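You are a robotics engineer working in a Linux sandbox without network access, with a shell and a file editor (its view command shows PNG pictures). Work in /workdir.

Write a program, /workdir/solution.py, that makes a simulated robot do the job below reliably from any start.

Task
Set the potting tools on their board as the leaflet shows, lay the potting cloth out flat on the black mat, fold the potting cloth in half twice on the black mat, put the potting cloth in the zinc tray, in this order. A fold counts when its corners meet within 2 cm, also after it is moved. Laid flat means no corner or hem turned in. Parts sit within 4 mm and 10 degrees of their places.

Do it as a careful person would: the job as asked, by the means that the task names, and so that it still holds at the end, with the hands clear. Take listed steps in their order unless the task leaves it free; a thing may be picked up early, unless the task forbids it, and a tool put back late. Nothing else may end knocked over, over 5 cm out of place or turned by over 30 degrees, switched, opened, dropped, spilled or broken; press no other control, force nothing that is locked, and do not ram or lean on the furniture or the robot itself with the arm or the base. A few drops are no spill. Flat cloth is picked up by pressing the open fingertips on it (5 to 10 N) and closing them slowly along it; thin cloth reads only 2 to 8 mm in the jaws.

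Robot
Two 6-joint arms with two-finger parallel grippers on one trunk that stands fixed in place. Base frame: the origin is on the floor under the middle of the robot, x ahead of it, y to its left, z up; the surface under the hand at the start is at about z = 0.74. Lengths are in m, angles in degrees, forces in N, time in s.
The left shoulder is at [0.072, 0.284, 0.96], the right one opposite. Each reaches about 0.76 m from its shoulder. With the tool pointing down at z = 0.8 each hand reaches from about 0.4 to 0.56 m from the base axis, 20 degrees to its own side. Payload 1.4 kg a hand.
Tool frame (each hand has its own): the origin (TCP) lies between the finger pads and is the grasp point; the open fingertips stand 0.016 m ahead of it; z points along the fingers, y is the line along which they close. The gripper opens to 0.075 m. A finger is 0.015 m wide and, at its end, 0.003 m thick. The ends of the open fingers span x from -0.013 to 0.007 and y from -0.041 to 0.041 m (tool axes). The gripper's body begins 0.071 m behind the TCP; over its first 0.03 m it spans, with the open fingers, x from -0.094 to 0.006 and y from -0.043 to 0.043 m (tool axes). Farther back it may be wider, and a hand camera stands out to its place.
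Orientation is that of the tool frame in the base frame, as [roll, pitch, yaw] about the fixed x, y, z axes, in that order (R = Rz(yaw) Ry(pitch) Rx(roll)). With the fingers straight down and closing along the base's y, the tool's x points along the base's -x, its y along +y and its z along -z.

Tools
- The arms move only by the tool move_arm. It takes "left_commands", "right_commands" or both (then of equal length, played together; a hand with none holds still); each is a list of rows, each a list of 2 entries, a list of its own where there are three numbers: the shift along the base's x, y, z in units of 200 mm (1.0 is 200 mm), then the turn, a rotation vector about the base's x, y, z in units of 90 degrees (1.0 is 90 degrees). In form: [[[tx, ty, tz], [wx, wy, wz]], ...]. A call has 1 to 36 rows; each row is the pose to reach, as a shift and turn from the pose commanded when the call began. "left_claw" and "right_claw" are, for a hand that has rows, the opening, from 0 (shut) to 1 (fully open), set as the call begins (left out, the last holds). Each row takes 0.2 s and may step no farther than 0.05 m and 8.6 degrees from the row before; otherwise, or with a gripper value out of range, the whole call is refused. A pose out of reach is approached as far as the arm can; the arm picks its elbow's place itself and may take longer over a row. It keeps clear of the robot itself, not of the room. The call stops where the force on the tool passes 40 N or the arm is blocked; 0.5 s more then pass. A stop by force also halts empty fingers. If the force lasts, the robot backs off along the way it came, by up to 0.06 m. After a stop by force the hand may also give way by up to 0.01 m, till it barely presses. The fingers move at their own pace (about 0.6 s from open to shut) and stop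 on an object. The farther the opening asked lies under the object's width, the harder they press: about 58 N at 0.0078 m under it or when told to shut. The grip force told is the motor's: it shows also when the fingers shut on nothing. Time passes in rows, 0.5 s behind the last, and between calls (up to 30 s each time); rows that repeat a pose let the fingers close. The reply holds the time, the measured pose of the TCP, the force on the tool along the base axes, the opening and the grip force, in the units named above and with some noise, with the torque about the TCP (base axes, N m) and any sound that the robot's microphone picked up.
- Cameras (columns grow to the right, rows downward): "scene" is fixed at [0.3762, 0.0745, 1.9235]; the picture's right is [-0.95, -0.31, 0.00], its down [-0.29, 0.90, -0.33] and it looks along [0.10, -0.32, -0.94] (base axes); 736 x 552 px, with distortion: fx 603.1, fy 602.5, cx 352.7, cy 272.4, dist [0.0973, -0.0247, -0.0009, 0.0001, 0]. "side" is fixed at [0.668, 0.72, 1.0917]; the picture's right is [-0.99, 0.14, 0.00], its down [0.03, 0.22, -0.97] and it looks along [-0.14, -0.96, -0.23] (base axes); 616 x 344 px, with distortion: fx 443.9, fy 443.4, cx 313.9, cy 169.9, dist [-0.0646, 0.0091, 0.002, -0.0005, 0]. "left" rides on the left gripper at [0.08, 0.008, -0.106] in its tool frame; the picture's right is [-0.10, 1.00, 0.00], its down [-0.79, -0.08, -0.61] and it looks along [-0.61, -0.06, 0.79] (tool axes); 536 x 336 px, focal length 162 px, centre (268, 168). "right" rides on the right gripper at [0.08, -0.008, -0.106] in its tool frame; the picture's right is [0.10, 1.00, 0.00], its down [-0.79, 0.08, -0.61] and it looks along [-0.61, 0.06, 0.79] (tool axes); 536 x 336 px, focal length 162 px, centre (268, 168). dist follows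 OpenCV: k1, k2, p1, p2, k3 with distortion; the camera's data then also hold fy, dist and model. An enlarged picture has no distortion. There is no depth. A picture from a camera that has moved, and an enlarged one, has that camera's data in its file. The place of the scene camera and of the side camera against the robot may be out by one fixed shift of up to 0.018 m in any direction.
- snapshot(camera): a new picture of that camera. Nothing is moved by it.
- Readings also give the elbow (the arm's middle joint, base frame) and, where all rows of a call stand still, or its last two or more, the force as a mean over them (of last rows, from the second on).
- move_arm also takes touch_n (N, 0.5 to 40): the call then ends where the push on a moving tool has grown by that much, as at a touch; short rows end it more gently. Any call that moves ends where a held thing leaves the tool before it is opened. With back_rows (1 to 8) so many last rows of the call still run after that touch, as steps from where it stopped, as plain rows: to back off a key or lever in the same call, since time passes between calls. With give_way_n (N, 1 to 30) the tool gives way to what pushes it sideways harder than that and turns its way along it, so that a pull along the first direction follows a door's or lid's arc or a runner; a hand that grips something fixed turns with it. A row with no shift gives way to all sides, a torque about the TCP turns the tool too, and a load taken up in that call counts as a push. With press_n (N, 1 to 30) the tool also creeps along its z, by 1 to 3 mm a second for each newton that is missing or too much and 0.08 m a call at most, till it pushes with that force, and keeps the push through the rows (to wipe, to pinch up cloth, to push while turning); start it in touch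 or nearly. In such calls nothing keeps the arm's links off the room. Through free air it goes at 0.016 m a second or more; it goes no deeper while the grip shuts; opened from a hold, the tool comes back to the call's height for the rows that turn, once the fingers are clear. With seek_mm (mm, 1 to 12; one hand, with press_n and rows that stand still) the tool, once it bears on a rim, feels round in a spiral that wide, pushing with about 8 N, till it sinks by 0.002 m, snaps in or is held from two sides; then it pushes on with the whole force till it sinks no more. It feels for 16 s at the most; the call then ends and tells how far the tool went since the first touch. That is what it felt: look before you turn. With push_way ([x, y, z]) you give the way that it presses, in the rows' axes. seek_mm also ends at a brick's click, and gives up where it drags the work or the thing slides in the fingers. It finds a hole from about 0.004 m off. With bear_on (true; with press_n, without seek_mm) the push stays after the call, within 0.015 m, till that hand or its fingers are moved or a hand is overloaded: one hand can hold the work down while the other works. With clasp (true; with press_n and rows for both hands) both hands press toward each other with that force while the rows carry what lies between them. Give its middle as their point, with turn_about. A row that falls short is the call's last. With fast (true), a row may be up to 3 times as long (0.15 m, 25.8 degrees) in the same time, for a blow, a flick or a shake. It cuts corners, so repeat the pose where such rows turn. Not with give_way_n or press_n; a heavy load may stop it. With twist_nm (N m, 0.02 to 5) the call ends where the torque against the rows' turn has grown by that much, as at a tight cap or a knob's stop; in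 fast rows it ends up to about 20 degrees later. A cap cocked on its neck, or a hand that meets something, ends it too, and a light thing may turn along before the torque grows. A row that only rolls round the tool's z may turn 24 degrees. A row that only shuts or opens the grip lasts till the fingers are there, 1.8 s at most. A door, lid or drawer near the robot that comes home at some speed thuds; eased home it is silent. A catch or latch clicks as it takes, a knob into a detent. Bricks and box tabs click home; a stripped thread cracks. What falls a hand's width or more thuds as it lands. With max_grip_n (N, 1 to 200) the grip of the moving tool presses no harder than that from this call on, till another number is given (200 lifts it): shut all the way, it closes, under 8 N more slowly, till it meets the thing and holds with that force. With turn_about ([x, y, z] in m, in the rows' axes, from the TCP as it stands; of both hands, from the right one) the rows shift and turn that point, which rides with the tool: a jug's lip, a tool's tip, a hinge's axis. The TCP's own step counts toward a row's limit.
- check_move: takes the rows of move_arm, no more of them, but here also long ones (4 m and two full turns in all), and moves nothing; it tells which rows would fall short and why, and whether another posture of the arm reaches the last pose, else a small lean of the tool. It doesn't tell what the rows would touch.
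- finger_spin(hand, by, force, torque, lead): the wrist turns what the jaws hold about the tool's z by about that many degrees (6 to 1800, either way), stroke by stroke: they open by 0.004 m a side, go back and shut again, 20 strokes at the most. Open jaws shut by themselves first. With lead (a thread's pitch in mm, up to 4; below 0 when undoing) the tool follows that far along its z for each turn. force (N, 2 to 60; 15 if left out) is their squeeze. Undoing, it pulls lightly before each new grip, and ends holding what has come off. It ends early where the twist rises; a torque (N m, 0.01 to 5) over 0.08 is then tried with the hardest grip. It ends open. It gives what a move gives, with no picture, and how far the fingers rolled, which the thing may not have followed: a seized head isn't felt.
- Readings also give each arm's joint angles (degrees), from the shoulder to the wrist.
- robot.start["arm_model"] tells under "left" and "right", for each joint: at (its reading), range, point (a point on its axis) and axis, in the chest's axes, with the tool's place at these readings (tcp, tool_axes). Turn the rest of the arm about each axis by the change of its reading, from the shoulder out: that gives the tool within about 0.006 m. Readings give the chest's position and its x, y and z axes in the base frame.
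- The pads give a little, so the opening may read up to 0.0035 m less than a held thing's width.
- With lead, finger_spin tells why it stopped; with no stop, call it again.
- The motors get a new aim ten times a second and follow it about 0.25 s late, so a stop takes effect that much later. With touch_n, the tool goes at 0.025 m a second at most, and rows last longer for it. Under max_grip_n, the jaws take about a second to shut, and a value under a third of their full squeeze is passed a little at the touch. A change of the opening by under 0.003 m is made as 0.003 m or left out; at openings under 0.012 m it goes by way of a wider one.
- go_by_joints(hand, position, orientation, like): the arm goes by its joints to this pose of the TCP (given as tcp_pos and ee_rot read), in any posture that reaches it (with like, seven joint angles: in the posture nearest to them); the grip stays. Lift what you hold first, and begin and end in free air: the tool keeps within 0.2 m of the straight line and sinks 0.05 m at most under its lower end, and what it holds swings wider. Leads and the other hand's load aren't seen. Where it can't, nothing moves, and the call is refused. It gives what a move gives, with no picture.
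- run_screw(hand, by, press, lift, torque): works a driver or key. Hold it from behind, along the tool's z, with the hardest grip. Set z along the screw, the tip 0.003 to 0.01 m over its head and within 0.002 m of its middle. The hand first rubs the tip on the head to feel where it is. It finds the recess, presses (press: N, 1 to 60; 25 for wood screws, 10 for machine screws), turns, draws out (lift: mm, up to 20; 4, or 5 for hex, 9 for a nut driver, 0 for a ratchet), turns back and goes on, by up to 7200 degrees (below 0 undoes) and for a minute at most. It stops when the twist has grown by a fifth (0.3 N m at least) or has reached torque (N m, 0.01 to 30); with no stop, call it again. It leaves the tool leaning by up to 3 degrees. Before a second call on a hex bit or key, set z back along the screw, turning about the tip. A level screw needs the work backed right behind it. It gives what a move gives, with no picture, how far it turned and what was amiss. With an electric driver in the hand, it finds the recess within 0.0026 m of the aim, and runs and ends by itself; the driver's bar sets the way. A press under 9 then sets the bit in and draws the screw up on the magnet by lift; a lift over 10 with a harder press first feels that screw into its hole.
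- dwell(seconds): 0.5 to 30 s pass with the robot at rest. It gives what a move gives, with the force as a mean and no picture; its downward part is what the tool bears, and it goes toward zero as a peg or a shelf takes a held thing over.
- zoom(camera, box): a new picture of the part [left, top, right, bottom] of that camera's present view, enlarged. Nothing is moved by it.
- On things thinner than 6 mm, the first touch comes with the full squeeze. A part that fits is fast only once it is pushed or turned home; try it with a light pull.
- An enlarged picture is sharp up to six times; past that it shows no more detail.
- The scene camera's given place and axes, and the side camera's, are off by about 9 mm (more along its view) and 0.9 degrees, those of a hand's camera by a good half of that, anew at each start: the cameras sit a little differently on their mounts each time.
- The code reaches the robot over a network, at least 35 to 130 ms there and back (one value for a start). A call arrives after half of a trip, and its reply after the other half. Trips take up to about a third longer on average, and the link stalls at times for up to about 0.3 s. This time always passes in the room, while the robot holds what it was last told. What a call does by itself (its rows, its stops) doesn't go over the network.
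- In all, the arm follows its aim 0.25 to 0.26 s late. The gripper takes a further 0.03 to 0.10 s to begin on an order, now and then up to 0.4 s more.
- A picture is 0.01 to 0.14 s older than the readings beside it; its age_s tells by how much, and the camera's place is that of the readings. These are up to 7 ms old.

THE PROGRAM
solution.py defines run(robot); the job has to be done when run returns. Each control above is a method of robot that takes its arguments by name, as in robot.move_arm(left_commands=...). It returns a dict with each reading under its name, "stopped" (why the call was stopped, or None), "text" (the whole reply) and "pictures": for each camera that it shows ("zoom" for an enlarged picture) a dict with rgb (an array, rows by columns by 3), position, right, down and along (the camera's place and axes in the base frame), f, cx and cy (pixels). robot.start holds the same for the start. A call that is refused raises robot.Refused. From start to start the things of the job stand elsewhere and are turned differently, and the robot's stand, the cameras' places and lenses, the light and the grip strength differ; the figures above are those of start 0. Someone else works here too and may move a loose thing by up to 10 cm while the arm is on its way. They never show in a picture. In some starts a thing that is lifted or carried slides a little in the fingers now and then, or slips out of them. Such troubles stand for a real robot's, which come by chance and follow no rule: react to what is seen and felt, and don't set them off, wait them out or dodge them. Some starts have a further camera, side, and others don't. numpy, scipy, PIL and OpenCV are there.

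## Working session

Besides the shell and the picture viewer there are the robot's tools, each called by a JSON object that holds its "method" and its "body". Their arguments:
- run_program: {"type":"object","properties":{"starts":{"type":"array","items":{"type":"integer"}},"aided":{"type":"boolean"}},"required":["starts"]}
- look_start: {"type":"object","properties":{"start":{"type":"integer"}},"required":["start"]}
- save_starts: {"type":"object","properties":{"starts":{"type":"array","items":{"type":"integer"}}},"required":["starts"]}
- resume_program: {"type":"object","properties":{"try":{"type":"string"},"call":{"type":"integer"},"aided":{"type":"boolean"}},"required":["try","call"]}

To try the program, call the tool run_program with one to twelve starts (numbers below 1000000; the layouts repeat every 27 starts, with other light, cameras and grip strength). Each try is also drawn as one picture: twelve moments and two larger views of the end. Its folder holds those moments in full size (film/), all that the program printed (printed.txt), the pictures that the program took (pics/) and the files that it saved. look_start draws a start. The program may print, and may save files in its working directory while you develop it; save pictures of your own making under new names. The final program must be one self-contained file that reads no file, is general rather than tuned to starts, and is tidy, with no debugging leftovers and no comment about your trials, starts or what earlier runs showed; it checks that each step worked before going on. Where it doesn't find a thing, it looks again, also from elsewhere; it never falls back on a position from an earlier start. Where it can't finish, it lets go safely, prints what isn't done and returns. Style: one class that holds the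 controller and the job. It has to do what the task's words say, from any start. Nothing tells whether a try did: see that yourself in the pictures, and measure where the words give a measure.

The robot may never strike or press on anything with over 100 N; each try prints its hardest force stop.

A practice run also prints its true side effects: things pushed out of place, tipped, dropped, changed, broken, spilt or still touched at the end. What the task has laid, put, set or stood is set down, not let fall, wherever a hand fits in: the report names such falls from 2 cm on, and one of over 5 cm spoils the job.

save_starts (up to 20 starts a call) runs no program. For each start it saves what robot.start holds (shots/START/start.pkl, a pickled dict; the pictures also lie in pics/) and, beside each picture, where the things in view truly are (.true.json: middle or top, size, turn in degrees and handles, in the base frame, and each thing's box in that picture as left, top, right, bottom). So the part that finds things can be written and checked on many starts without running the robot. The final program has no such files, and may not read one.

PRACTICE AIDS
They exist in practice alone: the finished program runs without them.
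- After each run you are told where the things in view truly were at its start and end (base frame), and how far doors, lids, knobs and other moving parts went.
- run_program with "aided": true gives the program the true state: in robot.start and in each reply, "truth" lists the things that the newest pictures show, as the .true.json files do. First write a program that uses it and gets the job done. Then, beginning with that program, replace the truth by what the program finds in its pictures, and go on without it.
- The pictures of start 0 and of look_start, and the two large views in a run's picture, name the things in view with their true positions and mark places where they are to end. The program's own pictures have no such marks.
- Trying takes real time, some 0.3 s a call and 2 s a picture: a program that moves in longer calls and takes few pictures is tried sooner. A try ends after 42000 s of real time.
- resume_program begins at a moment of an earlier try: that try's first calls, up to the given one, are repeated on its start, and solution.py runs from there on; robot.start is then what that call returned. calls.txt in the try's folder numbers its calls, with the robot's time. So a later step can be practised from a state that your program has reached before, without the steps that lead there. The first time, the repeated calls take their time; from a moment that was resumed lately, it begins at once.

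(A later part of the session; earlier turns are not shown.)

```bash
cd /workdir && for d in runs/078* runs/08[5-9]*; do awk -v d=$d '/CHECKPOINT items/{c=1} c&&/\[stop\]/&&/blocked|force/{print d, $0; getline; print "       ->", substr($0,1,90)}' $d/dev.txt; done | cut -c1-150; echo; for d in runs/078* runs/08[5-9]*; do awk -v d=$d '/CHECKPOINT items/{c=1} c&&/\[short\]/{n++} END{if(n)print d,n}' $d/dev.txt; done; tail -5 runs/089_start168/printed.txt
```

```text
runs/078_start54    [stop] 768 stopped in row 1 (left hand): the arm was blocked (arm near the other 
       ->    [short] 768 proached as far as the arm can: row 1 (row 1: the arm would meet the other 
runs/078_start54    [stop] 798 stopped (left hand): the arm was blocked (hand on the other arm); the 
       ->    [short] 799 proached as far as the arm can: row 1 (row 1: the arm would meet the other 
runs/078_start54    [stop] 804 stopped (left hand): the arm was blocked (arm near the other arm); the
       ->    [short] 805 proached as far as the arm can: row 1 (row 1: the arm would meet the other 
runs/078_start54    [stop] 807 stopped in row 1 (left hand): the arm was blocked (hand on the other a
       ->    [short] 807 proached as far as the arm can: row 1 (row 1: the arm would meet the other 
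runs/078_start54    [stop] 809 stopped in row 1 (left hand): the arm was blocked (hand on the other a
       ->    [short] 809 proached as far as the arm can: row 1 (row 1: the arm would meet the other 
runs/078_start54    [stop] 811 stopped in row 1 (right hand): the arm was blocked (forearm on the oth
       ->    [short] 811 proached as far as the arm can: row 1 (row 1: the arm would meet the other 
runs/078_start54    [stop] 813 stopped in row 1 (right hand): the arm was blocked (forearm on the oth
       ->    [short] 813 proached as far as the arm can: row 1 (row 1: the arm would meet the other 
runs/078_start54    [stop] 815 stopped in row 2 (left hand): the arm was blocked (hand on the other a
       ->    [short] 815 proached as far as the arm can: row 1 (row 1: the arm would meet the other 
runs/078_start54    [stop] 817 stopped in row 1 (left hand): the arm was blocked (hand on the other a
       ->    [short] 817 proached as far as the arm can: row 1 (row 1: the arm would meet the other 
runs/078_start54    [stop] 819 stopped in row 1 (right hand): the arm was blocked (forearm on the oth
       ->    [short] 819 proached as far as the arm can: row 1 (row 1: the arm would meet the other 
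runs/078_start54    [stop] 821 stopped in row 1 (right hand): the arm was blocked (forearm on the oth
       ->    [short] 821 proached as far as the arm can: row 1 (row 1: the arm would meet the other 
runs/078_start54    [stop] 823 stopped in row 2 (right hand): the arm was blocked (forearm on the oth
       ->    [short] 823 proached as far as the arm can: row 1 (row 1: the arm would meet the other 
runs/078_start54    [stop] 825 stopped in row 1 (left hand): the arm was blocked (hand on the other a
       ->    [short] 825 proached as far as the arm can: row 1 (row 1: the arm would meet the other 
runs/078_start54    [stop] 900 stopped in row 3 (left hand): the force on the tool passed its limit a
       ->    [short] 908 proached as far as the arm can: row 1 (row 1: the arm would meet the other 
runs/078_start54    [stop] 1369 stopped (right hand): the arm was blocked (hand on the robot's body); 
       ->    [stop] 1370 stopped in row 3 (right hand): the arm was blocked (arm near the robot
runs/078_start54    [stop] 1586 stopped (right hand): the arm was blocked (hand on the robot's body); 
       ->    stroke right [-56. -57.   0.] 0 [[-4, -2, 9], [-6, -3, 9], [-67, -61, 9]]
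runs/086_start68    [stop] 962 stopped in row 1 (right hand): the force on the tool passed its limit 
       ->    tow grip 0.0251 [ 2.3 -3.2  1.4]
runs/087_start100    [stop] 958 stopped in row 1 (right hand): the force on the tool passed its limit 
       ->    tow grip 0.0182 [-2.6 -6.7 -0.8]
runs/088_start112    [stop] 630 stopped in row 3 (right hand): the force on the tool passed its limit 
       ->    stroke right [56. -0.  0.] 0 [[1, 0, 3], [13, 4, 3]]
runs/088_start120    [stop] 879 stopped in row 4 (right hand): the force on the tool passed its limit 
       ->    tow grip 0.002 [8.1 4.6 1.5]
runs/088_start120    [stop] 1125 stopped in row 2 (left hand): the force on the tool passed its limit a
       ->    stroke left [0. 0. 0.] -54 [[0, 2, -16], [8, 13, -8]]
runs/088_start122    [stop] 1412 stopped in row 1 (right hand): the force on the tool passed its limit 
       ->    tow grip 0.0214 [-4.5 -6.6 -2.6]
runs/088_start122    [stop] 1434 stopped in row 1 (right hand): the force on the tool passed its limit 
       ->    tow grip 0.0262 [-2.7 -4.1 -1.5]
runs/088_start122    [stop] 1454 stopped in row 2 (right hand): the force on the tool passed its limit 
       ->    tow grip 0.0035 [-6.6 -3.2 -0.2]
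runs/088_start122    [stop] 1465 stopped in row 2 (right hand): the force on the tool passed its limit 
       ->    tow grip 0.0048 [-0.3 -3.5  1.7]
runs/089_start168    [stop] 1121 stopped in row 18 (right hand): the arm was blocked; the commanded pos
       ->    stretch 0.260 -> 0.260 0.260 0.0 0.0024
runs/089_start168    [stop] 1160 stopped in row 22 (right hand): the arm was blocked; the commanded pos
       ->    [stop] 1168 stopped in row 8 (left hand): the held thing left the tool; the comman
runs/089_start168    [stop] 1342 stopped in row 22 (left hand): the force on the tool passed its limit 
       ->    stretch 0.175 -> 0.175 0.175 0.0 0.002
runs/089_start168    [stop] 1380 stopped in row 24 (left hand): the force on the tool passed its limit 
       ->    stretch 0.130 -> 0.280 0.252 0.0024 0.0024

runs/078_start54 63
runs/078_start55 3
runs/078_start57 49
runs/085_start66 3
runs/087_start114 11
runs/087_start62 5
runs/087_start94 8
runs/088_start108 5
runs/088_start110 3
runs/088_start117 5
runs/088_start118 2
runs/088_start119 2
runs/088_start122 1
runs/089_start139 1
runs/089_start143 3
runs/089_start150 1
runs/089_start152 4
runs/089_start157 4
runs/089_start160 6
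runs/089_start162 15
runs/089_start168 9
```

```bash
cd /workdir && ./cl.sh runs/087_start114 160 | head -70; python3 sm.py runs/085* runs/078* | cut -c1-250
```

```text
   drag tray left [ 57. -56.  -0.] cost 1.2
   rim 0.0029 [-0.7  2.5 -1.3]
CHECKPOINT items call 560 clock 783.2
ROUND 000_round share 0.19 {'left': '0.0', 'right': '0.0'} open 0.19 tshort [291, 258, 206, 162] z [1, 1, 1, 28] t 783 n 562
   stroke left [ -57. -132.    0.] 0 
   fetched 001_round
   moved left left [ -4. -43.] hem 0.0 worth -1.2 cost 1.2
   [short] 591 proached as far as the arm can: row 5 (row 5: the arm would meet the other arm; short by 0.017 m and 2.0 degrees) right joints allow a turn about
   lay way -84 cost 0.06 3.0 drag 0.07 len 0.36 
ROUND 002_round share 0.31 {'right': '0.9', 'left': '0.0'} open 0.33 tshort [258, 311, 48, 175] z [1, 12, 2, 1] t 859 n 605
   [short] 635 left hand would fall short: row 4, 5, 6, 7, 8, 9, 10, 11, 12, 13, 14, 15, 16, 17 (row 4: joint 6 at its end (1 is at the shoulder); short by 
   impassable
   lay way 156 cost 0.38 15.8 drag 0.07 len 0.33 
ROUND 003_round share 0.48 {'right': '1.0', 'left': '1.0'} open 0.47 tshort [182, 251, 113, 59] z [2, 1, 16, 1] t 934 n 644
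   pinch left lean 0 0.0114 
   pinch left lean 0 0.0033 
   lay way 146 cost 0.53 16.6 drag 0.07 len 0.36 
SMOOTH 004_smooth share 0.682 flaw 147 astray 263 [4, 15, 1, 16] [7, 0, 4, 17] [39, 33, 147, 35] [64, 120] open 0.69 tshort [194, 60, 85, 120] z [-1, 1, 26, 2] 
   stroke left [133. -20.   0.] 0 
ROUND 005_round share 0.67 {'left': '1.0', 'right': '1.0'} open 0.68 tshort [190, 83, 132, 121] z [-1, 1, 25, 2] t 1040 n 703
   stroke left [ -58. -140.    0.] 0 
   fetched 006_round
   put down ['right']
ROUND 007_round share 0.54 {'left': '1.0', 'right': '0.4'} open 0.55 tshort [191, 90, 146, 183] z [0, 2, 38, 2] t 1102 n 738
   pinch right lean 40 0.0018 
   [stop] 765 stopped in row 14 (right hand): the held thing left the tool; the comm
   lay way -84 cost 0.06 4.2 drag 0.07 len 0.36 
ROUND 008_round share 0.31 {'left': '1.0', 'right': '0.6'} open 0.32 tshort [175, 76, 249, 210] z [5, 6, 1, 1] t 1180 n 780
   pinch left lean 4 0.0031 
   lay way 6 cost 0.89 10.7 drag 0.0 len 0.32 
ROUND 009_round share 0.42 {'left': '1.0', 'right': '1.0'} open 0.43 tshort [152, 127, 151, 133] z [1, 1, -1, 1] t 1251 n 818
   lay way -54 cost 0.61 11.8 drag 0.0 len 0.34 
ROUND 010_round share 0.45 {'left': '1.0', 'right': '0.0'} open 0.47 tshort [156, 194, 198, 107] z [1, 2, 2, 4] t 1318 n 854
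   lay way 156 cost 0.38 11.9 drag 0.07 len 0.33 
ROUND 011_round share 0.55 {'left': '1.0'} open 0.56 tshort [143, 197, 147, 100] z [1, 2, 1, -1] t 1390 n 892
   [stop] 902 stopped in row 3 (left hand): the held thing left the tool; the comman
   pinch left lean 0 0.0 
   lay way -84 cost 0.06 6.5 drag 0.07 len 0.36 
ROUND 012_round share 0.28 {'left': '1.0', 'right': '0.0'} open 0.30 tshort [243, 139, 192, 31] z [15, 1, -2, 17] t 1445 n 926
   moved right right [ -7. -10.] hem 0.0 worth 0.5 cost 0.1
   moved right right [-6. -2.] hem 0.0 worth 0.5 cost 0.0
   [short] 966 left hand would fall short: row 9, 10, 11, 12, 13, 14, 15, 16, 17, 18 (row 9: joint 6 at its end (1 is at the shoulder); short by 0.021 m and
   impassable
   [short] 967 left hand would fall short: row 9, 10, 11, 12, 13, 14, 15, 16, 17, 18 (row 9: joint 6 at its end (1 is at the shoulder); short by 0.019 m and
   impassable
   [short] 968 left hand would fall short: row 7, 8, 9, 10, 11, 12, 13, 14, 15, 16, 17 (row 7: joint 6 at its end (1 is at the shoulder); short by 0.019 m a
   impassable
   [short] 969 left hand would fall short: row 10, 11, 12, 13, 14, 15, 16, 17, 18 (row 10: joint 6 at its end (1 is at the shoulder); short by 0.022 m and 1
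   impassable
   [short] 970 left hand would fall short: row 9, 10, 11, 12, 13, 14, 15, 16, 17, 18 (row 9: joint 6 at its end (1 is at the shoulder); short by 0.019 m and
   impassable
   [short] 971 left hand would fall short: row 7, 8, 9, 10, 11, 12, 13, 14, 15, 16, 17 (row 7: joint 6 at its end (1 is at the shoulder); short by 0.019 m a
   impassable
   [short] 972 left hand would fall short: row 13, 14, 15, 16, 17, 18, 19 (row 13: joint 6 at its end (1 is at the shoulder); short by 0.025 m and 136.0 deg
   impassable
   [short] 973 left hand would fall short: row 10, 11, 12, 13, 14, 15, 16, 17, 18 (row 10: joint 6 at its end (1 is at the shoulder); short by 0.02 m and 11
   impassable
   [short] 974 left hand would fall short: row 9, 10, 11, 12, 13, 14, 15, 16, 17, 18 (row 9: joint 6 at its end (1 is at the shoulder); short by 0.017 m and
   impassable
   lay way -114 cost 0.08 11.7 drag 0.07 len 0.36 
ROUND 013_round share 0.30 {'right': '0.9', 'left': '0.6'} open 0.32 tshort [128, 39, 317, 303] z [12, 11, 1, 1] t 1516 n 982
   [stop] 996 stopped in row 3 (right hand): the held thing left the tool; the comma
   pinch right lean 0 0.0 
   pinch right lean 4 0.0042 
   [stop] 1024 stopped in row 3 (left hand): the held thing left the tool; the comman
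   pinch left lean 0 0.0 
   moved left left [-20.  -5.] hem 0.8 worth 1.5 cost 0.2
   pinch left lean 4 0.004 
   lay way -74 cost 1.85 23.4 drag 0.0 len 0.37 
ROUND 014_round share 0.26 {'left': '0.3', 'right': '0.0'} open 0.28 tshort [206, 138, 273, 237] z [9, 27, 10, 1] t 1630 n 1052
5_start60 
5_start63 <items 1255> R0:.19 R1:.18 R2:.36 R3:.70 R4:.60 R5:.59 S4[s85>s6] <flat 1774> <fold1 1824> <strip 1906> <fold2 1972>
5_start66 <items 910> R0:.18 R1:.35 S1[s139>s139] R3:.76 R4:.78 R5:.70 S14[s127>s44] R20:.93 S4[s47>m3] <flat 1681> <fold1 1728> <strip 1789> <fold2 1856>
5_start79 <items 1157> R0:.19 R1:.41 S11[m83>n21] R13:.98 R14:.79 S3[s59>s6] <flat 1667> <fold1 1711> <strip 1777> <fold2 1846>
8_start54 <items 988> R0:.21 R1:.20 R2:.36 R3:.52 R4:.65 R5:.76 S9[s63>s24] R15:.98 S7[s56>s34] R24:.96 R25:.79 S14[s40>s24] R40:1.01 R41:.79 S10[s48>m299] R52:1.02 S13[s73>m53] R66:.96 R67:.74 R68:.69 R69:.59 R70:.47 R71:.32
8_start55 <items 855> R0:.19 R1:.20 R2:.31 R3:.28 R4:.26 R5:.29 R6:.31 R7:.29 R8:.39 R9:.82 S11[s69>s32] R21:.94 S9[s77>m23] R31:.99 S9[s51>m24] R41:.99 S9[s73>s24] R51:.96 R52:.78 R53:.78 R54:.78 R55:.79 R56:.70 R57:.60 R58:.69 R59:.70 R60:.77 R61:.
8_start57 <items 733> R0:.19 R1:.55 R2:.72 R3:.68 R4:.68 R5:.77 R6:.59 R7:.57 R8:.50 R9:.30 R10:.25 R11:.31 R12:.54 R13:.84 S5[s62>m4] <flat 1797> <fold1 1844> <strip 1911> <fold2 1987> R35:.27 R36:.33 R37:.44 R38:.58 R39:.54 R40:.63 S7[s51>m26] R48:
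8_start59 
```

```bash
cd /workdir && cat > t149.py <<'E'
exec(open('t107.py').read().split("if __name__")[0]);VERB=False
for i in range(27):
    j=laid_out(i);o=j.lay_options(HANDS, 0.3, [(-0.045, 0.17), (0.33, HALF_SIDE)], 0.07)
    print(i,'mat',j.mat[:2,3].round(2),'yaw %.0f'%np.degrees(heading(j.table_frame()[:,0])),'dR %.2f dL %.2f'%(norm(j.mat[:2,3]-SHOULDER['right'][:2]),norm(j.mat[:2,3]-SHOULDER['left'][:2])),[('%.0f'%np.degrees(heading(x.way)),x.side,'%.2f'%x.cost) for x in o[:4]])
E
python3 t149.py; grep -h -A3 "ROUND 012\|ROUND 013\|ROUND 017\|ROUND 018" runs/089_start168/dev.txt | head -0; grep -n "hardest\|Hardest" -r runs/089_start168/*.txt | head -3
```

```text
0 mat [ 0.38 -0.31] yaw -45 dR 0.32 dL 0.69 [('45', 1, '0.51'), ('35', 1, '0.54'), ('55', 1, '0.56'), ('175', -1, '0.56')]
1 mat [0.44 0.1 ] yaw 0 dR 0.55 dL 0.43 [('180', -1, '0.05'), ('-170', -1, '0.09'), ('0', 1, '0.11'), ('170', -1, '0.13')]
2 mat [0.39 0.15] yaw 0 dR 0.56 dL 0.36 [('0', 1, '0.14'), ('170', -1, '0.17'), ('180', -1, '0.17'), ('-170', -1, '0.21')]
3 mat [0.39 0.15] yaw 0 dR 0.56 dL 0.36 [('0', 1, '0.14'), ('180', -1, '0.17'), ('170', -1, '0.19'), ('-170', -1, '0.21')]
4 mat [0.54 0.1 ] yaw 0 dR 0.62 dL 0.52 [('180', -1, '0.18'), ('0', 1, '0.27'), ('170', -1, '0.30'), ('-10', 1, '0.31')]
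5 mat [0.39 0.05] yaw 0 dR 0.48 dL 0.41 [('180', -1, '0.06'), ('-170', -1, '0.09'), ('0', 1, '0.11'), ('170', -1, '0.14')]
6 mat [0.38 0.31] yaw 45 dR 0.69 dL 0.32 [('145', -1, '0.41'), ('135', -1, '0.42'), ('155', -1, '0.43'), ('-45', 1, '0.50')]
7 mat [0.49 0.15] yaw 0 dR 0.62 dL 0.45 [('180', -1, '0.09'), ('170', -1, '0.15'), ('-10', 1, '0.17'), ('0', 1, '0.18')]
8 mat [0.38 0.24] yaw 45 dR 0.63 dL 0.32 [('175', -1, '0.31'), ('125', -1, '0.33'), ('135', -1, '0.34'), ('145', -1, '0.35')]
9 mat [0.49 0.15] yaw 0 dR 0.62 dL 0.45 [('180', -1, '0.09'), ('170', -1, '0.16'), ('0', 1, '0.18'), ('-10', 1, '0.19')]
10 mat [0.42 0.19] yaw 0 dR 0.61 dL 0.37 [('180', -1, '0.10'), ('0', 1, '0.14'), ('170', -1, '0.16'), ('-10', 1, '0.19')]
11 mat [0.44 0.1 ] yaw 0 dR 0.55 dL 0.43 [('180', -1, '0.05'), ('-170', -1, '0.09'), ('0', 1, '0.11'), ('170', -1, '0.13')]
12 mat [0.44 0.1 ] yaw 0 dR 0.55 dL 0.43 [('180', -1, '0.05'), ('-170', -1, '0.09'), ('0', 1, '0.11'), ('170', -1, '0.13')]
13 mat [0.44 0.  ] yaw 0 dR 0.48 dL 0.48 [('180', -1, '0.02'), ('-170', -1, '0.06'), ('0', 1, '0.09'), ('170', -1, '0.11')]
14 mat [ 0.49 -0.05] yaw 0 dR 0.49 dL 0.55 [('180', -1, '0.03'), ('0', 1, '0.04'), ('-170', -1, '0.10'), ('10', 1, '0.15')]
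15 mat [0.49 0.15] yaw 0 dR 0.62 dL 0.45 [('180', -1, '0.09'), ('170', -1, '0.15'), ('-10', 1, '0.17'), ('0', 1, '0.18')]
16 mat [ 0.39 -0.05] yaw 0 dR 0.41 dL 0.48 [('180', -1, '0.07'), ('-170', -1, '0.10'), ('0', 1, '0.11'), ('170', -1, '0.14')]
17 mat [ 0.49 -0.05] yaw 0 dR 0.49 dL 0.55 [('180', -1, '0.04'), ('0', 1, '0.04'), ('-170', -1, '0.10'), ('10', 1, '0.16')]
18 mat [0.39 0.15] yaw 0 dR 0.56 dL 0.36 [('0', 1, '0.14'), ('170', -1, '0.17'), ('180', -1, '0.17'), ('-170', -1, '0.21')]
19 mat [0.49 0.05] yaw 0 dR 0.55 dL 0.49 [('180', -1, '0.03'), ('0', 1, '0.04'), ('170', -1, '0.13'), ('-10', 1, '0.15')]
20 mat [ 0.39 -0.05] yaw 0 dR 0.41 dL 0.48 [('180', -1, '0.07'), ('-170', -1, '0.10'), ('0', 1, '0.11'), ('170', -1, '0.15')]
21 mat [0.44 0.2 ] yaw 0 dR 0.63 dL 0.39 [('180', -1, '0.08'), ('170', -1, '0.16'), ('0', 1, '0.18'), ('-10', 1, '0.18')]
22 mat [0.49 0.05] yaw 0 dR 0.55 dL 0.49 [('180', -1, '0.03'), ('0', 1, '0.04'), ('170', -1, '0.13'), ('-10', 1, '0.15')]
23 mat [0.44 0.1 ] yaw 0 dR 0.55 dL 0.43 [('180', -1, '0.05'), ('-170', -1, '0.09'), ('0', 1, '0.11'), ('170', -1, '0.13')]
24 mat [0.39 0.15] yaw 0 dR 0.56 dL 0.36 [('0', 1, '0.14'), ('170', -1, '0.17'), ('180', -1, '0.17'), ('-170', -1, '0.21')]
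25 mat [0.39 0.25] yaw 0 dR 0.64 dL 0.33 [('180', -1, '0.17'), ('0', 1, '0.20'), ('170', -1, '0.22'), ('160', -1, '0.29')]
26 mat [0.49 0.  ] yaw 0 dR 0.52 dL 0.52 [('180', -1, '0.02'), ('0', 1, '0.03'), ('-170', -1, '0.12'), ('170', -1, '0.15')]
```

```bash
cd /workdir && python3 vv.py 4 400 runs/089_start168/v_01[1-9]_round.pkl runs/089_start168/v_02[0-2]_round.pkl; sed -n '1112,1124p' runs/089_start168/calls.txt
```

```text
1112 1754.0 s move_arm
1113 1755.3 s move_arm
1114 1756.1 s go_by_joints
1115 1757.3 s move_arm
1116 1761.7 s move_arm
1117 1762.6 s move_arm
1118 1763.4 s go_by_joints
1119 1767.8 s move_arm
1120 1770.2 s move_arm
1121 1771.1 s go_by_joints
1122 1773.0 s move_arm
1123 1773.4 s check_move
1124 1781.2 s move_arm
```

View /workdir/tmp/m.png

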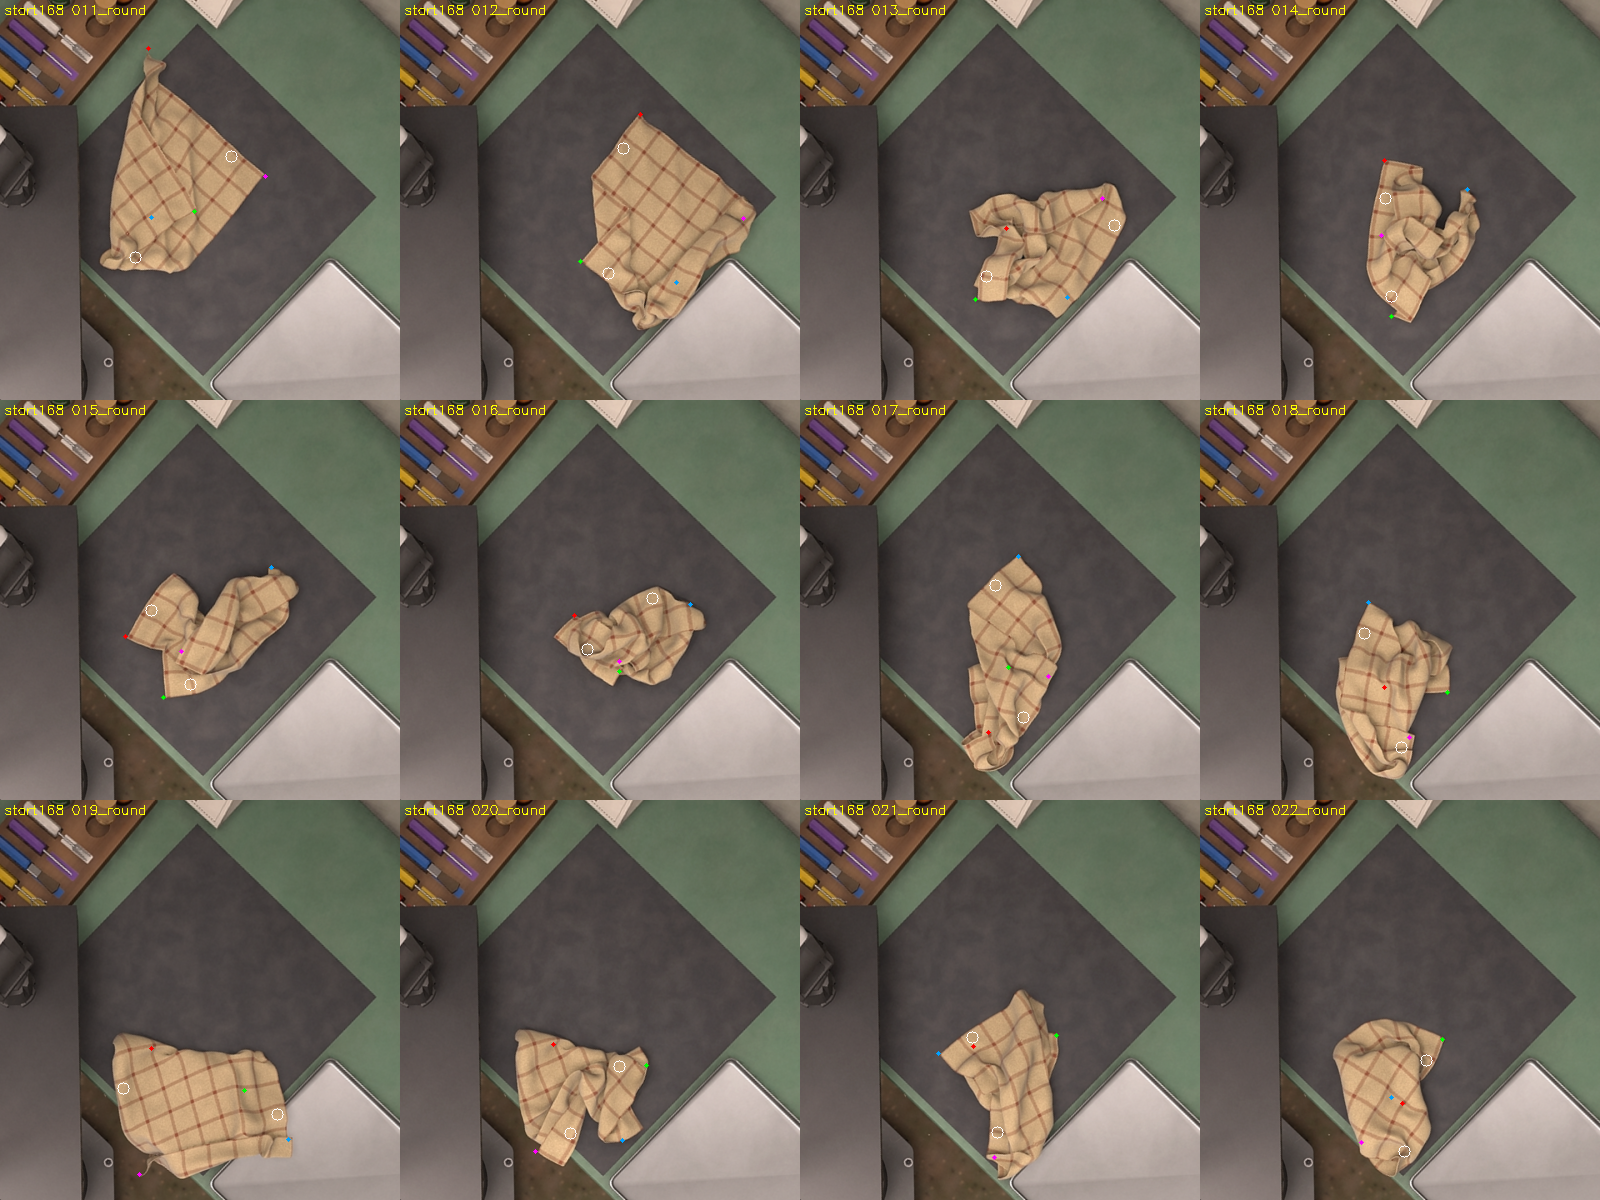

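```bash
cd /workdir && ls runs/089_start168/pics | grep scene.png | tr '\n' ' '; python3 - <<'E'
import glob,numpy as np,cv2
from PIL import Image
fs=sorted(glob.glob('/workdir/runs/089_start168/pics/*scene.png'))[-30:]
ims=[]
for f in fs:
    im=np.array(Image.open(f).convert('RGB'))[110:220,160:290];im=cv2.resize(im,None,fx=2,fy=2,interpolation=cv2.INTER_CUBIC);cv2.putText(im,f.split('/')[-1][:4],(4,16),0,.55,(255,255,0),1);ims.append(im)
while len(ims)%6: ims.append(ims[0]*0)
Image.fromarray(np.vstack([np.hstack(ims[i:i+6]) for i in range(0,len(ims),6)])).save('/workdir/tmp/m.png')
E
cat src/r_job.py
```

```text
000_scene.png 005_scene.png 007_scene.png 061_scene.png 066_scene.png 083_scene.png 085_scene.png 100_scene.png 101_scene.png 1032_scene.png 1056_scene.png 1110_scene.png 1147_scene.png 1188_scene.png 1235_scene.png 1276_scene.png 1311_scene.png 1366_scene.png 138_scene.png 1409_scene.png 1448_scene.png 1481_scene.png 1535_scene.png 1573_scene.png 1603_scene.png 1613_scene.png 182_scene.png 204_scene.png 243_scene.png 281_scene.png 308_scene.png 340_scene.png 350_scene.png 414_scene.png 467_scene.png 512_scene.png 578_scene.png 639_scene.png 672_scene.png 678_scene.png 697_scene.png 699_scene.png 712_scene.png 765_scene.png 793_scene.png 829_scene.png 872_scene.png 910_scene.png 945_scene.png 998_scene.png 
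    # ------------------------------------------------------------ the job

    def take_bearings(self):
        """Finds mat, board and tray, with the arms farther back if they hide them, and measures the arms against them; tells whether it could."""
        for parking, least in zip(PARKINGS[[0, 2, 3, 2, 0]], (0.75, 0.7, 0.6, 0.4, 0.4)):
            self.parking = dict.fromkeys(HANDS, parking)
            self.park()
            if self.survey(self.picture("scene"), least):
                self.parking = dict.fromkeys(HANDS, PARKED)
                self.park()
                self.calibrate()
                self.review()
                return True
        return False

    def fill_board(self):
        self.clear_board()
        return self.set_tools()

    def put_cloth_away(self):
        """Lays the cloth out, folds it twice and puts it in the tray; it begins anew where a step has not worked."""
        self.clear_tray()
        dev_stage(self, 'items')  # DEV
        for slip in (0.0115, 0.013, 0.014, 0.015, 0.016):
            closed = self.fold_once()
            creases = None if closed is None else self.fold_again(closed)
            if creases is not None and self.stow_cloth(creases, slip):
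                return True
        return False

    def leave_off(self):
        """Sets down what the hands hold, opens them and takes them clear."""
        self.put_down()
        for hand in HANDS:
            if self.reading[hand + "_grip_force"] > 3 and self.gap(hand) > 0.03:
                self.carry({hand: [lift_to(self.tip(hand), MAT_Z + 0.035)]}, free=False)
                self.let_go([hand], FULL_GAP)
        self.park()

    def attempt(self, step):
        """Takes a step and tells whether it worked; after a refused call or a picture that makes no sense it is begun anew."""
        for count in range(3):
            try:
                if count:
                    self.leave_off()
                return step()
            except (self.robot.Refused, ValueError, IndexError, cv2.error) as trouble:
                print("Interrupted:", trouble)
                log('INTERRUPTED', traceback.format_exc()[-900:])  # DEV
        return False

    def perform(self):
        """Takes the steps in their order until one fails; gives those that are not done."""
        steps = {"finding mat, board and tray": self.take_bearings, "setting the tools on their board": self.fill_board,
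                 "laying out and folding the cloth and putting it in the tray": self.put_cloth_away}
        undone = list(itertools.dropwhile(lambda name: self.attempt(steps[name]), steps))
        if self.homes and not self.attempt(self.return_furniture):
            undone.append("putting board and tray back in their places")
        self.attempt(self.leave_off)
        return undone
```

View /workdir/tmp/m.png

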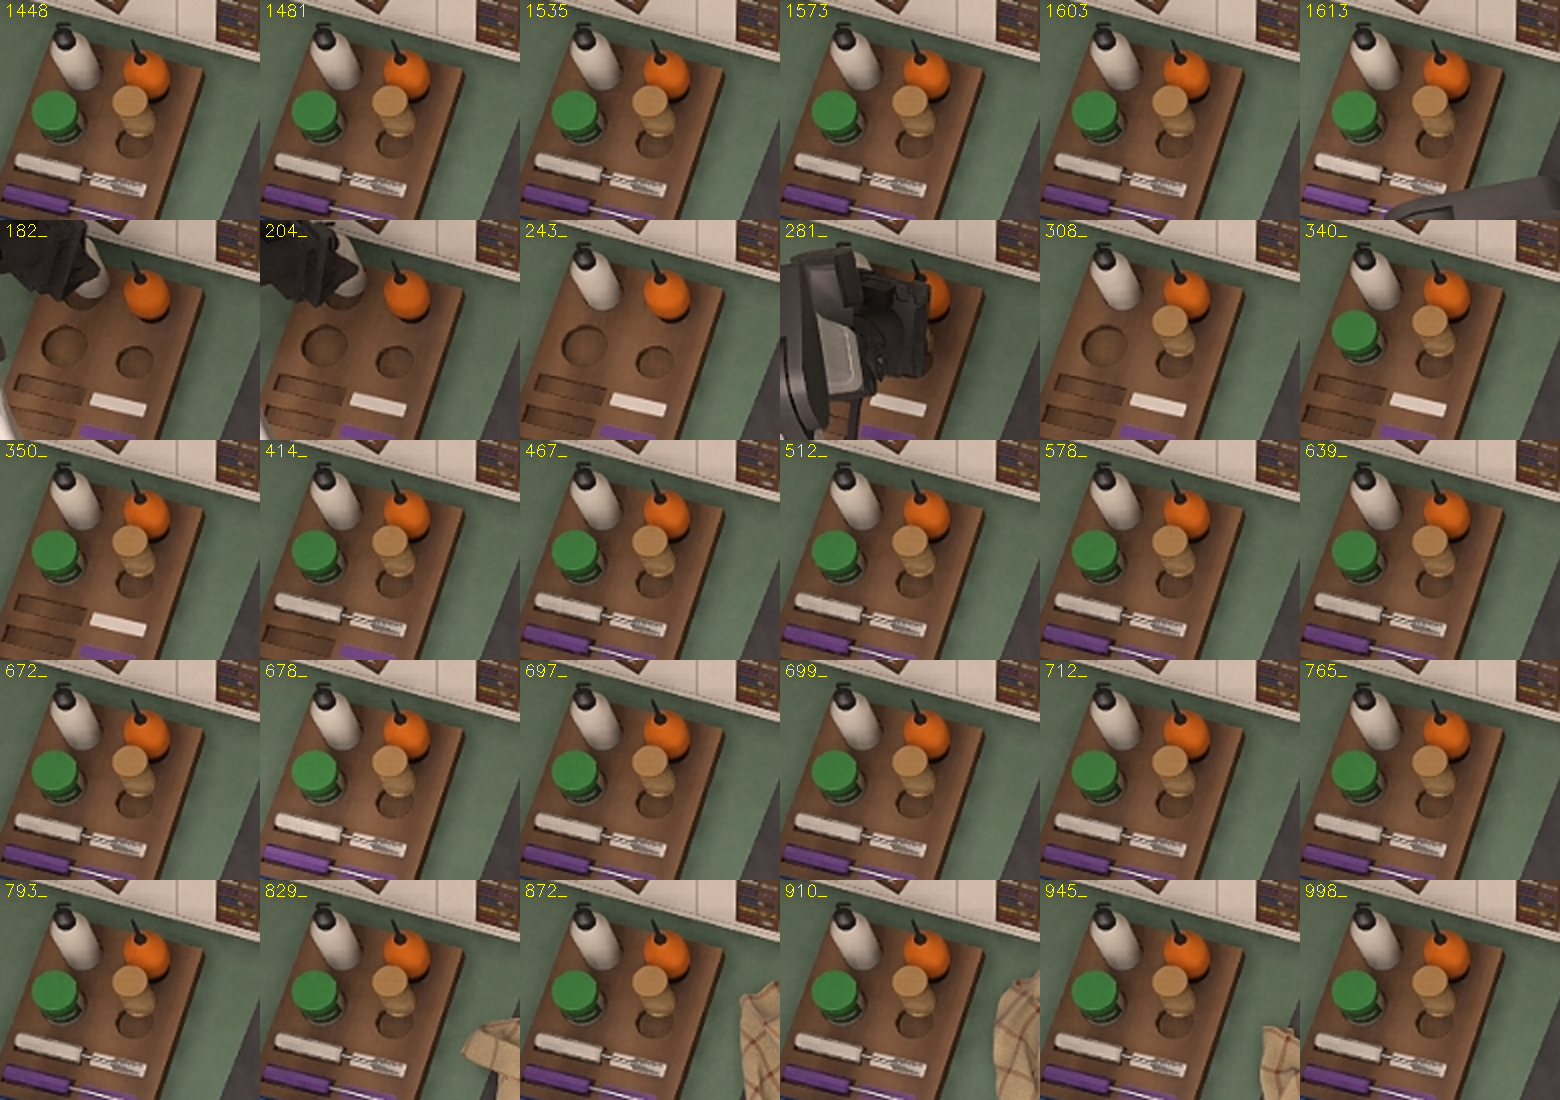

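```bash
cd /workdir && grep -n -i "spool" runs/089_start168/dev.txt | cut -c1-220 | head -30; echo; awk 'NR>=60 && NR<=135' runs/089_start168/dev.txt | cut -c1-200
```

```text
7:   seek twine spool 0.92 True err [-3 13 -1] -0 tilt 0
70:MOVE twine spool left seat cost 3.5 lean 41 h 0.814 to [0.19 0.62] t 316 
92:===== twine spool True TRUE [-0.6 24.7 11.2] 12 tilt 0
94:   stay twine spool 0.40 [  5. -10.  -0.] 0 err [-21 -24 -11] -11 tilt 0
106:   stay twine spool 0.40 [ 0.  0. -0.] 0 err [-21 -24 -11] -11 tilt 0
107:   seek twine spool 0.82 True err [-11   5   1] -11 tilt 0
110:   INSPECTED twine spool True

MOVE squeeze bottle left seat cost 1.0 lean -0 h 0.868 to [0.17 0.73] t 281 
   look left 0.86 0.90 [ 6.1 -4.5  1.6] err [-4  2  2] 2 tilt 0
   grip left 0.0408 [[-0.6, -1.5, -0.6], [0.2, 0.2, -0.1]]
   in hand 0.87 0.79 [[0.1, -0.1, -0.3], [0.1, -0.1, -0.0]] err [-15   2  10] 4 tilt 1
   seat 1.00 101 [ 0.1  0.1  0.2 -4.3  0.5  5.5] sd [1.  0.7 0.9]
   down [[0.6, -2.8, 1.6], [-0.5, -0.2, 0.0]] [-0.2, 4.6, 8.4]
   seat 0.96 138 [ 0.1  0.1  0.3 -5.8  2.4  5.6] sd [0.8 0.7 1. ]
   sits 0.85 0.62 [[2.5, -1.5, 1.8], [0.5, 1.6, 0.0]] TRUE [ 1.4 -1.2 -0.8] -3 tilt 0
===== squeeze bottle True TRUE [ 1.4 -1.2 -0.8] -3 tilt 0
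   board share 0.98 [ 0.3 -0.4]
MOVE twine spool left seat cost 3.5 lean 41 h 0.814 to [0.19 0.62] t 316 
   look left 1.03 0.95 [ 6.8  1.7 -0.9] err [ 4 15 -1] -0 tilt 0
   grip left 0.0337 [[3.2, -1.0, -1.5], [-0.3, 0.1, 0.0]]
   in hand 0.36 0.36 [[0.6, -0.5, -0.4], [0.0, 0.8, 0.0]] err [-24  -9  -2] -3 tilt 1
   seat 0.84 122 [ 0.5  0.3 -0.1 -5.1 -1.6  5.1] sd [0.7 0.3 0.5]
   down [[0.8, 9.5, 4.5], [2.9, -0.6, -0.0]] [0.4, -0.5, 4.9]
   in hand 0.28 0.33 [[1.6, -0.4, -0.2], [0.0, -0.1, -0.0]] err [-22  -8  -1] -4 tilt 1
   seat 0.86 130 [ 0.5  0.3 -0.1 -3.8 -1.9  5.3] sd [0.7 0.3 0.4]
   down [[0.9, 10.9, 4.5], [3.0, -0.5, 0.1]] [-0.4, -1.0, 5.5]
   in hand 0.36 0.39 [[1.8, -0.1, -0.6], [-0.0, -1.9, 0.0]] err [-22  -9  -1] -5 tilt 1
   seat 0.88 140 [ 0.5  0.3 -0.1 -3.3 -1.7  5.2] sd [0.6 0.3 0.4]
   down [[1.4, 9.2, 4.5], [2.6, -0.6, -0.2]] [-0.8, -0.4, 6.5]
   board share 0.97 [-1.2  0.3]
   in hand 0.34 0.28 [[1.7, -0.3, 0.1], [-0.0, 0.1, 0.0]] err [-22  -8  -1] -6 tilt 1
   seat 0.86 129 [ 0.5  0.3 -0.5 -2.2 -2.9  4.9] sd [0.6 0.3 0.4]
   down [[2.1, 10.0, 4.3], [2.4, -0.8, -0.0]] [0.0, -1.5, 5.3]
   wider 0.29 0.43
   in hand 0.43 0.49 [[-8.9, 0.3, -11.0], [0.0, 2.5, -0.0]] err [-30 -16 -12] -6 tilt 1
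   seat 0.88 133 [ 0.5  0.3 -0.4 -2.9 -2.5  5.1] sd [0.7 0.3 0.4]
   down [[-0.9, 0.6, -5.2], [0.4, 0.1, 0.2]] [-1.0, 0.2, 2.7]
   seat 0.87 168 [ 0.4  0.4 -0.3 -4.1 -2.3  4. ] sd [0.6 0.4 0.5]
   sits 0.45 0.36 [[-2.0, 0.2, -0.3], [-0.2, -0.4, -0.0]] TRUE [-0.6 24.7 11.2] 12 tilt 0
===== twine spool True TRUE [-0.6 24.7 11.2] 12 tilt 0
   board share 0.98 [ 1.2 -0.4]
   stay twine spool 0.40 [  5. -10.  -0.] 0 err [-21 -24 -11] -11 tilt 0
MOVE powder tub left seat cost 2.4 lean 41 h 0.868 to [0.12 0.68] t 390 
   look left 0.84 0.89 [ 5.6  0.8 -1.5] err [ 4 13 -1] -0 tilt 0
   grip left 0.0486 [[-0.9, 1.8, 0.2], [-0.0, -0.1, -0.1]]
   wider 0.45 0.62
   in hand 0.62 0.67 [[6.9, -0.5, 2.6], [-0.0, 1.6, -0.0]] err [-15   3   7] 1 tilt 2
   seat 0.84 146 [ 0.3  0.3  0.1 -4.7  0.5  4.6] sd [0.4 0.4 0.7]
   down [[-0.5, 0.6, 1.7], [0.1, -0.5, 0.1]] [-1.2, -2.6, 6.0]
   seat 0.89 177 [ 0.4  0.2 -0.4 -3.7 -0.1  4.9] sd [1.1 0.6 0.8]
   sits 0.40 0.34 [[0.2, 0.6, 1.8], [0.2, 0.3, -0.0]] TRUE [-0.5  0.8 -0.3] 0 tilt 0
===== powder tub True TRUE [-0.5  0.8 -0.3] 0 tilt 0
   board share 0.97 [-0. -0.]
   stay twine spool 0.40 [ 0.  0. -0.] 0 err [-21 -24 -11] -11 tilt 0
   seek twine spool 0.82 True err [-11   5   1] -11 tilt 0
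   seat 0.93 167 [ 0.3  0.3 -0.2 -4.1 -0.5  4.7] sd [0.6 0.3 0.6]
   sits 0.44 0.34 [[-1.9, 2.7, 0.7], [-0.1, -0.3, 0.0]] TRUE [-0.6 24.7 11.2] 12 tilt 0
   INSPECTED twine spool True
   board share 0.97 [-0.  0.]
MOVE white fork left relay cost 7.2 lean 8 h 0.829 to [0.31 0.2 ] t 447 
   look left 0.73 0.77 [ 0.  -1.9  0.3] err [-2 12  0] 1 tilt 0
   floor 6.3 of 12.0 [-5.0, 2.9, 2.9]
   grip left 0.0173 [[-0.5, 0.2, 1.0], [0.2, 0.0, -0.0]]
   in hand 0.50 0.44 [[2.1, -0.6, 2.0], [0.0, 1.1, -0.0]] err [-4  5  1] 1 tilt 1
   down [[-1.3, -0.2, -0.9], [-0.1, 0.2, 0.2]] [-0.8, 1.0, 7.7]
MOVE white fork left seat cost 3.9 lean 16 h 0.829 to [0.09 0.63] t 481 
   look left 0.93 0.84 [ 1.4 -0.3 -1.9] err [-3  6 -2] 1 tilt 0
   floor 3.3 of 12.0 [-4.0, 0.4, 15.6]
   grip left 0.0173 [[1.1, 1.3, 0.5], [-0.2, 0.0, 0.3]]
   in hand 0.51 0.44 [[-1.2, -0.4, -0.5], [-0.0, 0.4, 0.2]] err [-16   4   8] 2 tilt 3
   seat 0.93 213 [ 0.7  0.4  0.3 -5.2  1.6  5.5] sd [0.7 0.3 0.4]
   down [[-0.2, -4.1, 1.2], [-0.5, -0.0, -0.1]] [-0.6, -2.2, 8.4]
   in hand 0.52 0.46 [[1.1, 0.0, 0.9], [-0.0, 1.6, -0.2]] err [-16   3   9] 1 tilt 3
   seat 0.94 179 [ 0.5  0.4  0.2 -4.3  0.8  6.1] sd [0.8 0.3 0.4]
   down [[-1.3, -0.9, 2.4], [-0.3, 0.1, -0.3]] [0.1, -1.2, 10.1]
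   seat 0.94 260 [ 0.4  0.5  0.1 -4.2  0.8  4.9] sd [0.8 0.3 0.5]
   sits 0.79 0.80 [[1.0, -0.1, 0.4], [0.1, -0.1, -0.5]] TRUE [ 1.8  0.5 -0.8] -1 tilt 0
===== white fork True TRUE [ 1.8  0.5 -0.8] -1 tilt 0
   board share 0.96 [0. 0.]
   stay white fork 0.57 [ 1. -1. -0.] -1 err [-11   3   1] 1 tilt 0
MOVE purple dibber left relay cost 5.7 lean 8 h 0.851 to [0.25 0.23] t 526 
   look left 0.73 0.70 [3.4 0.2 0.1] err [-1 13  0] 0 tilt 0
   floor 6.2 of 12.0 [-0.7, 1.3, 3.7]
```

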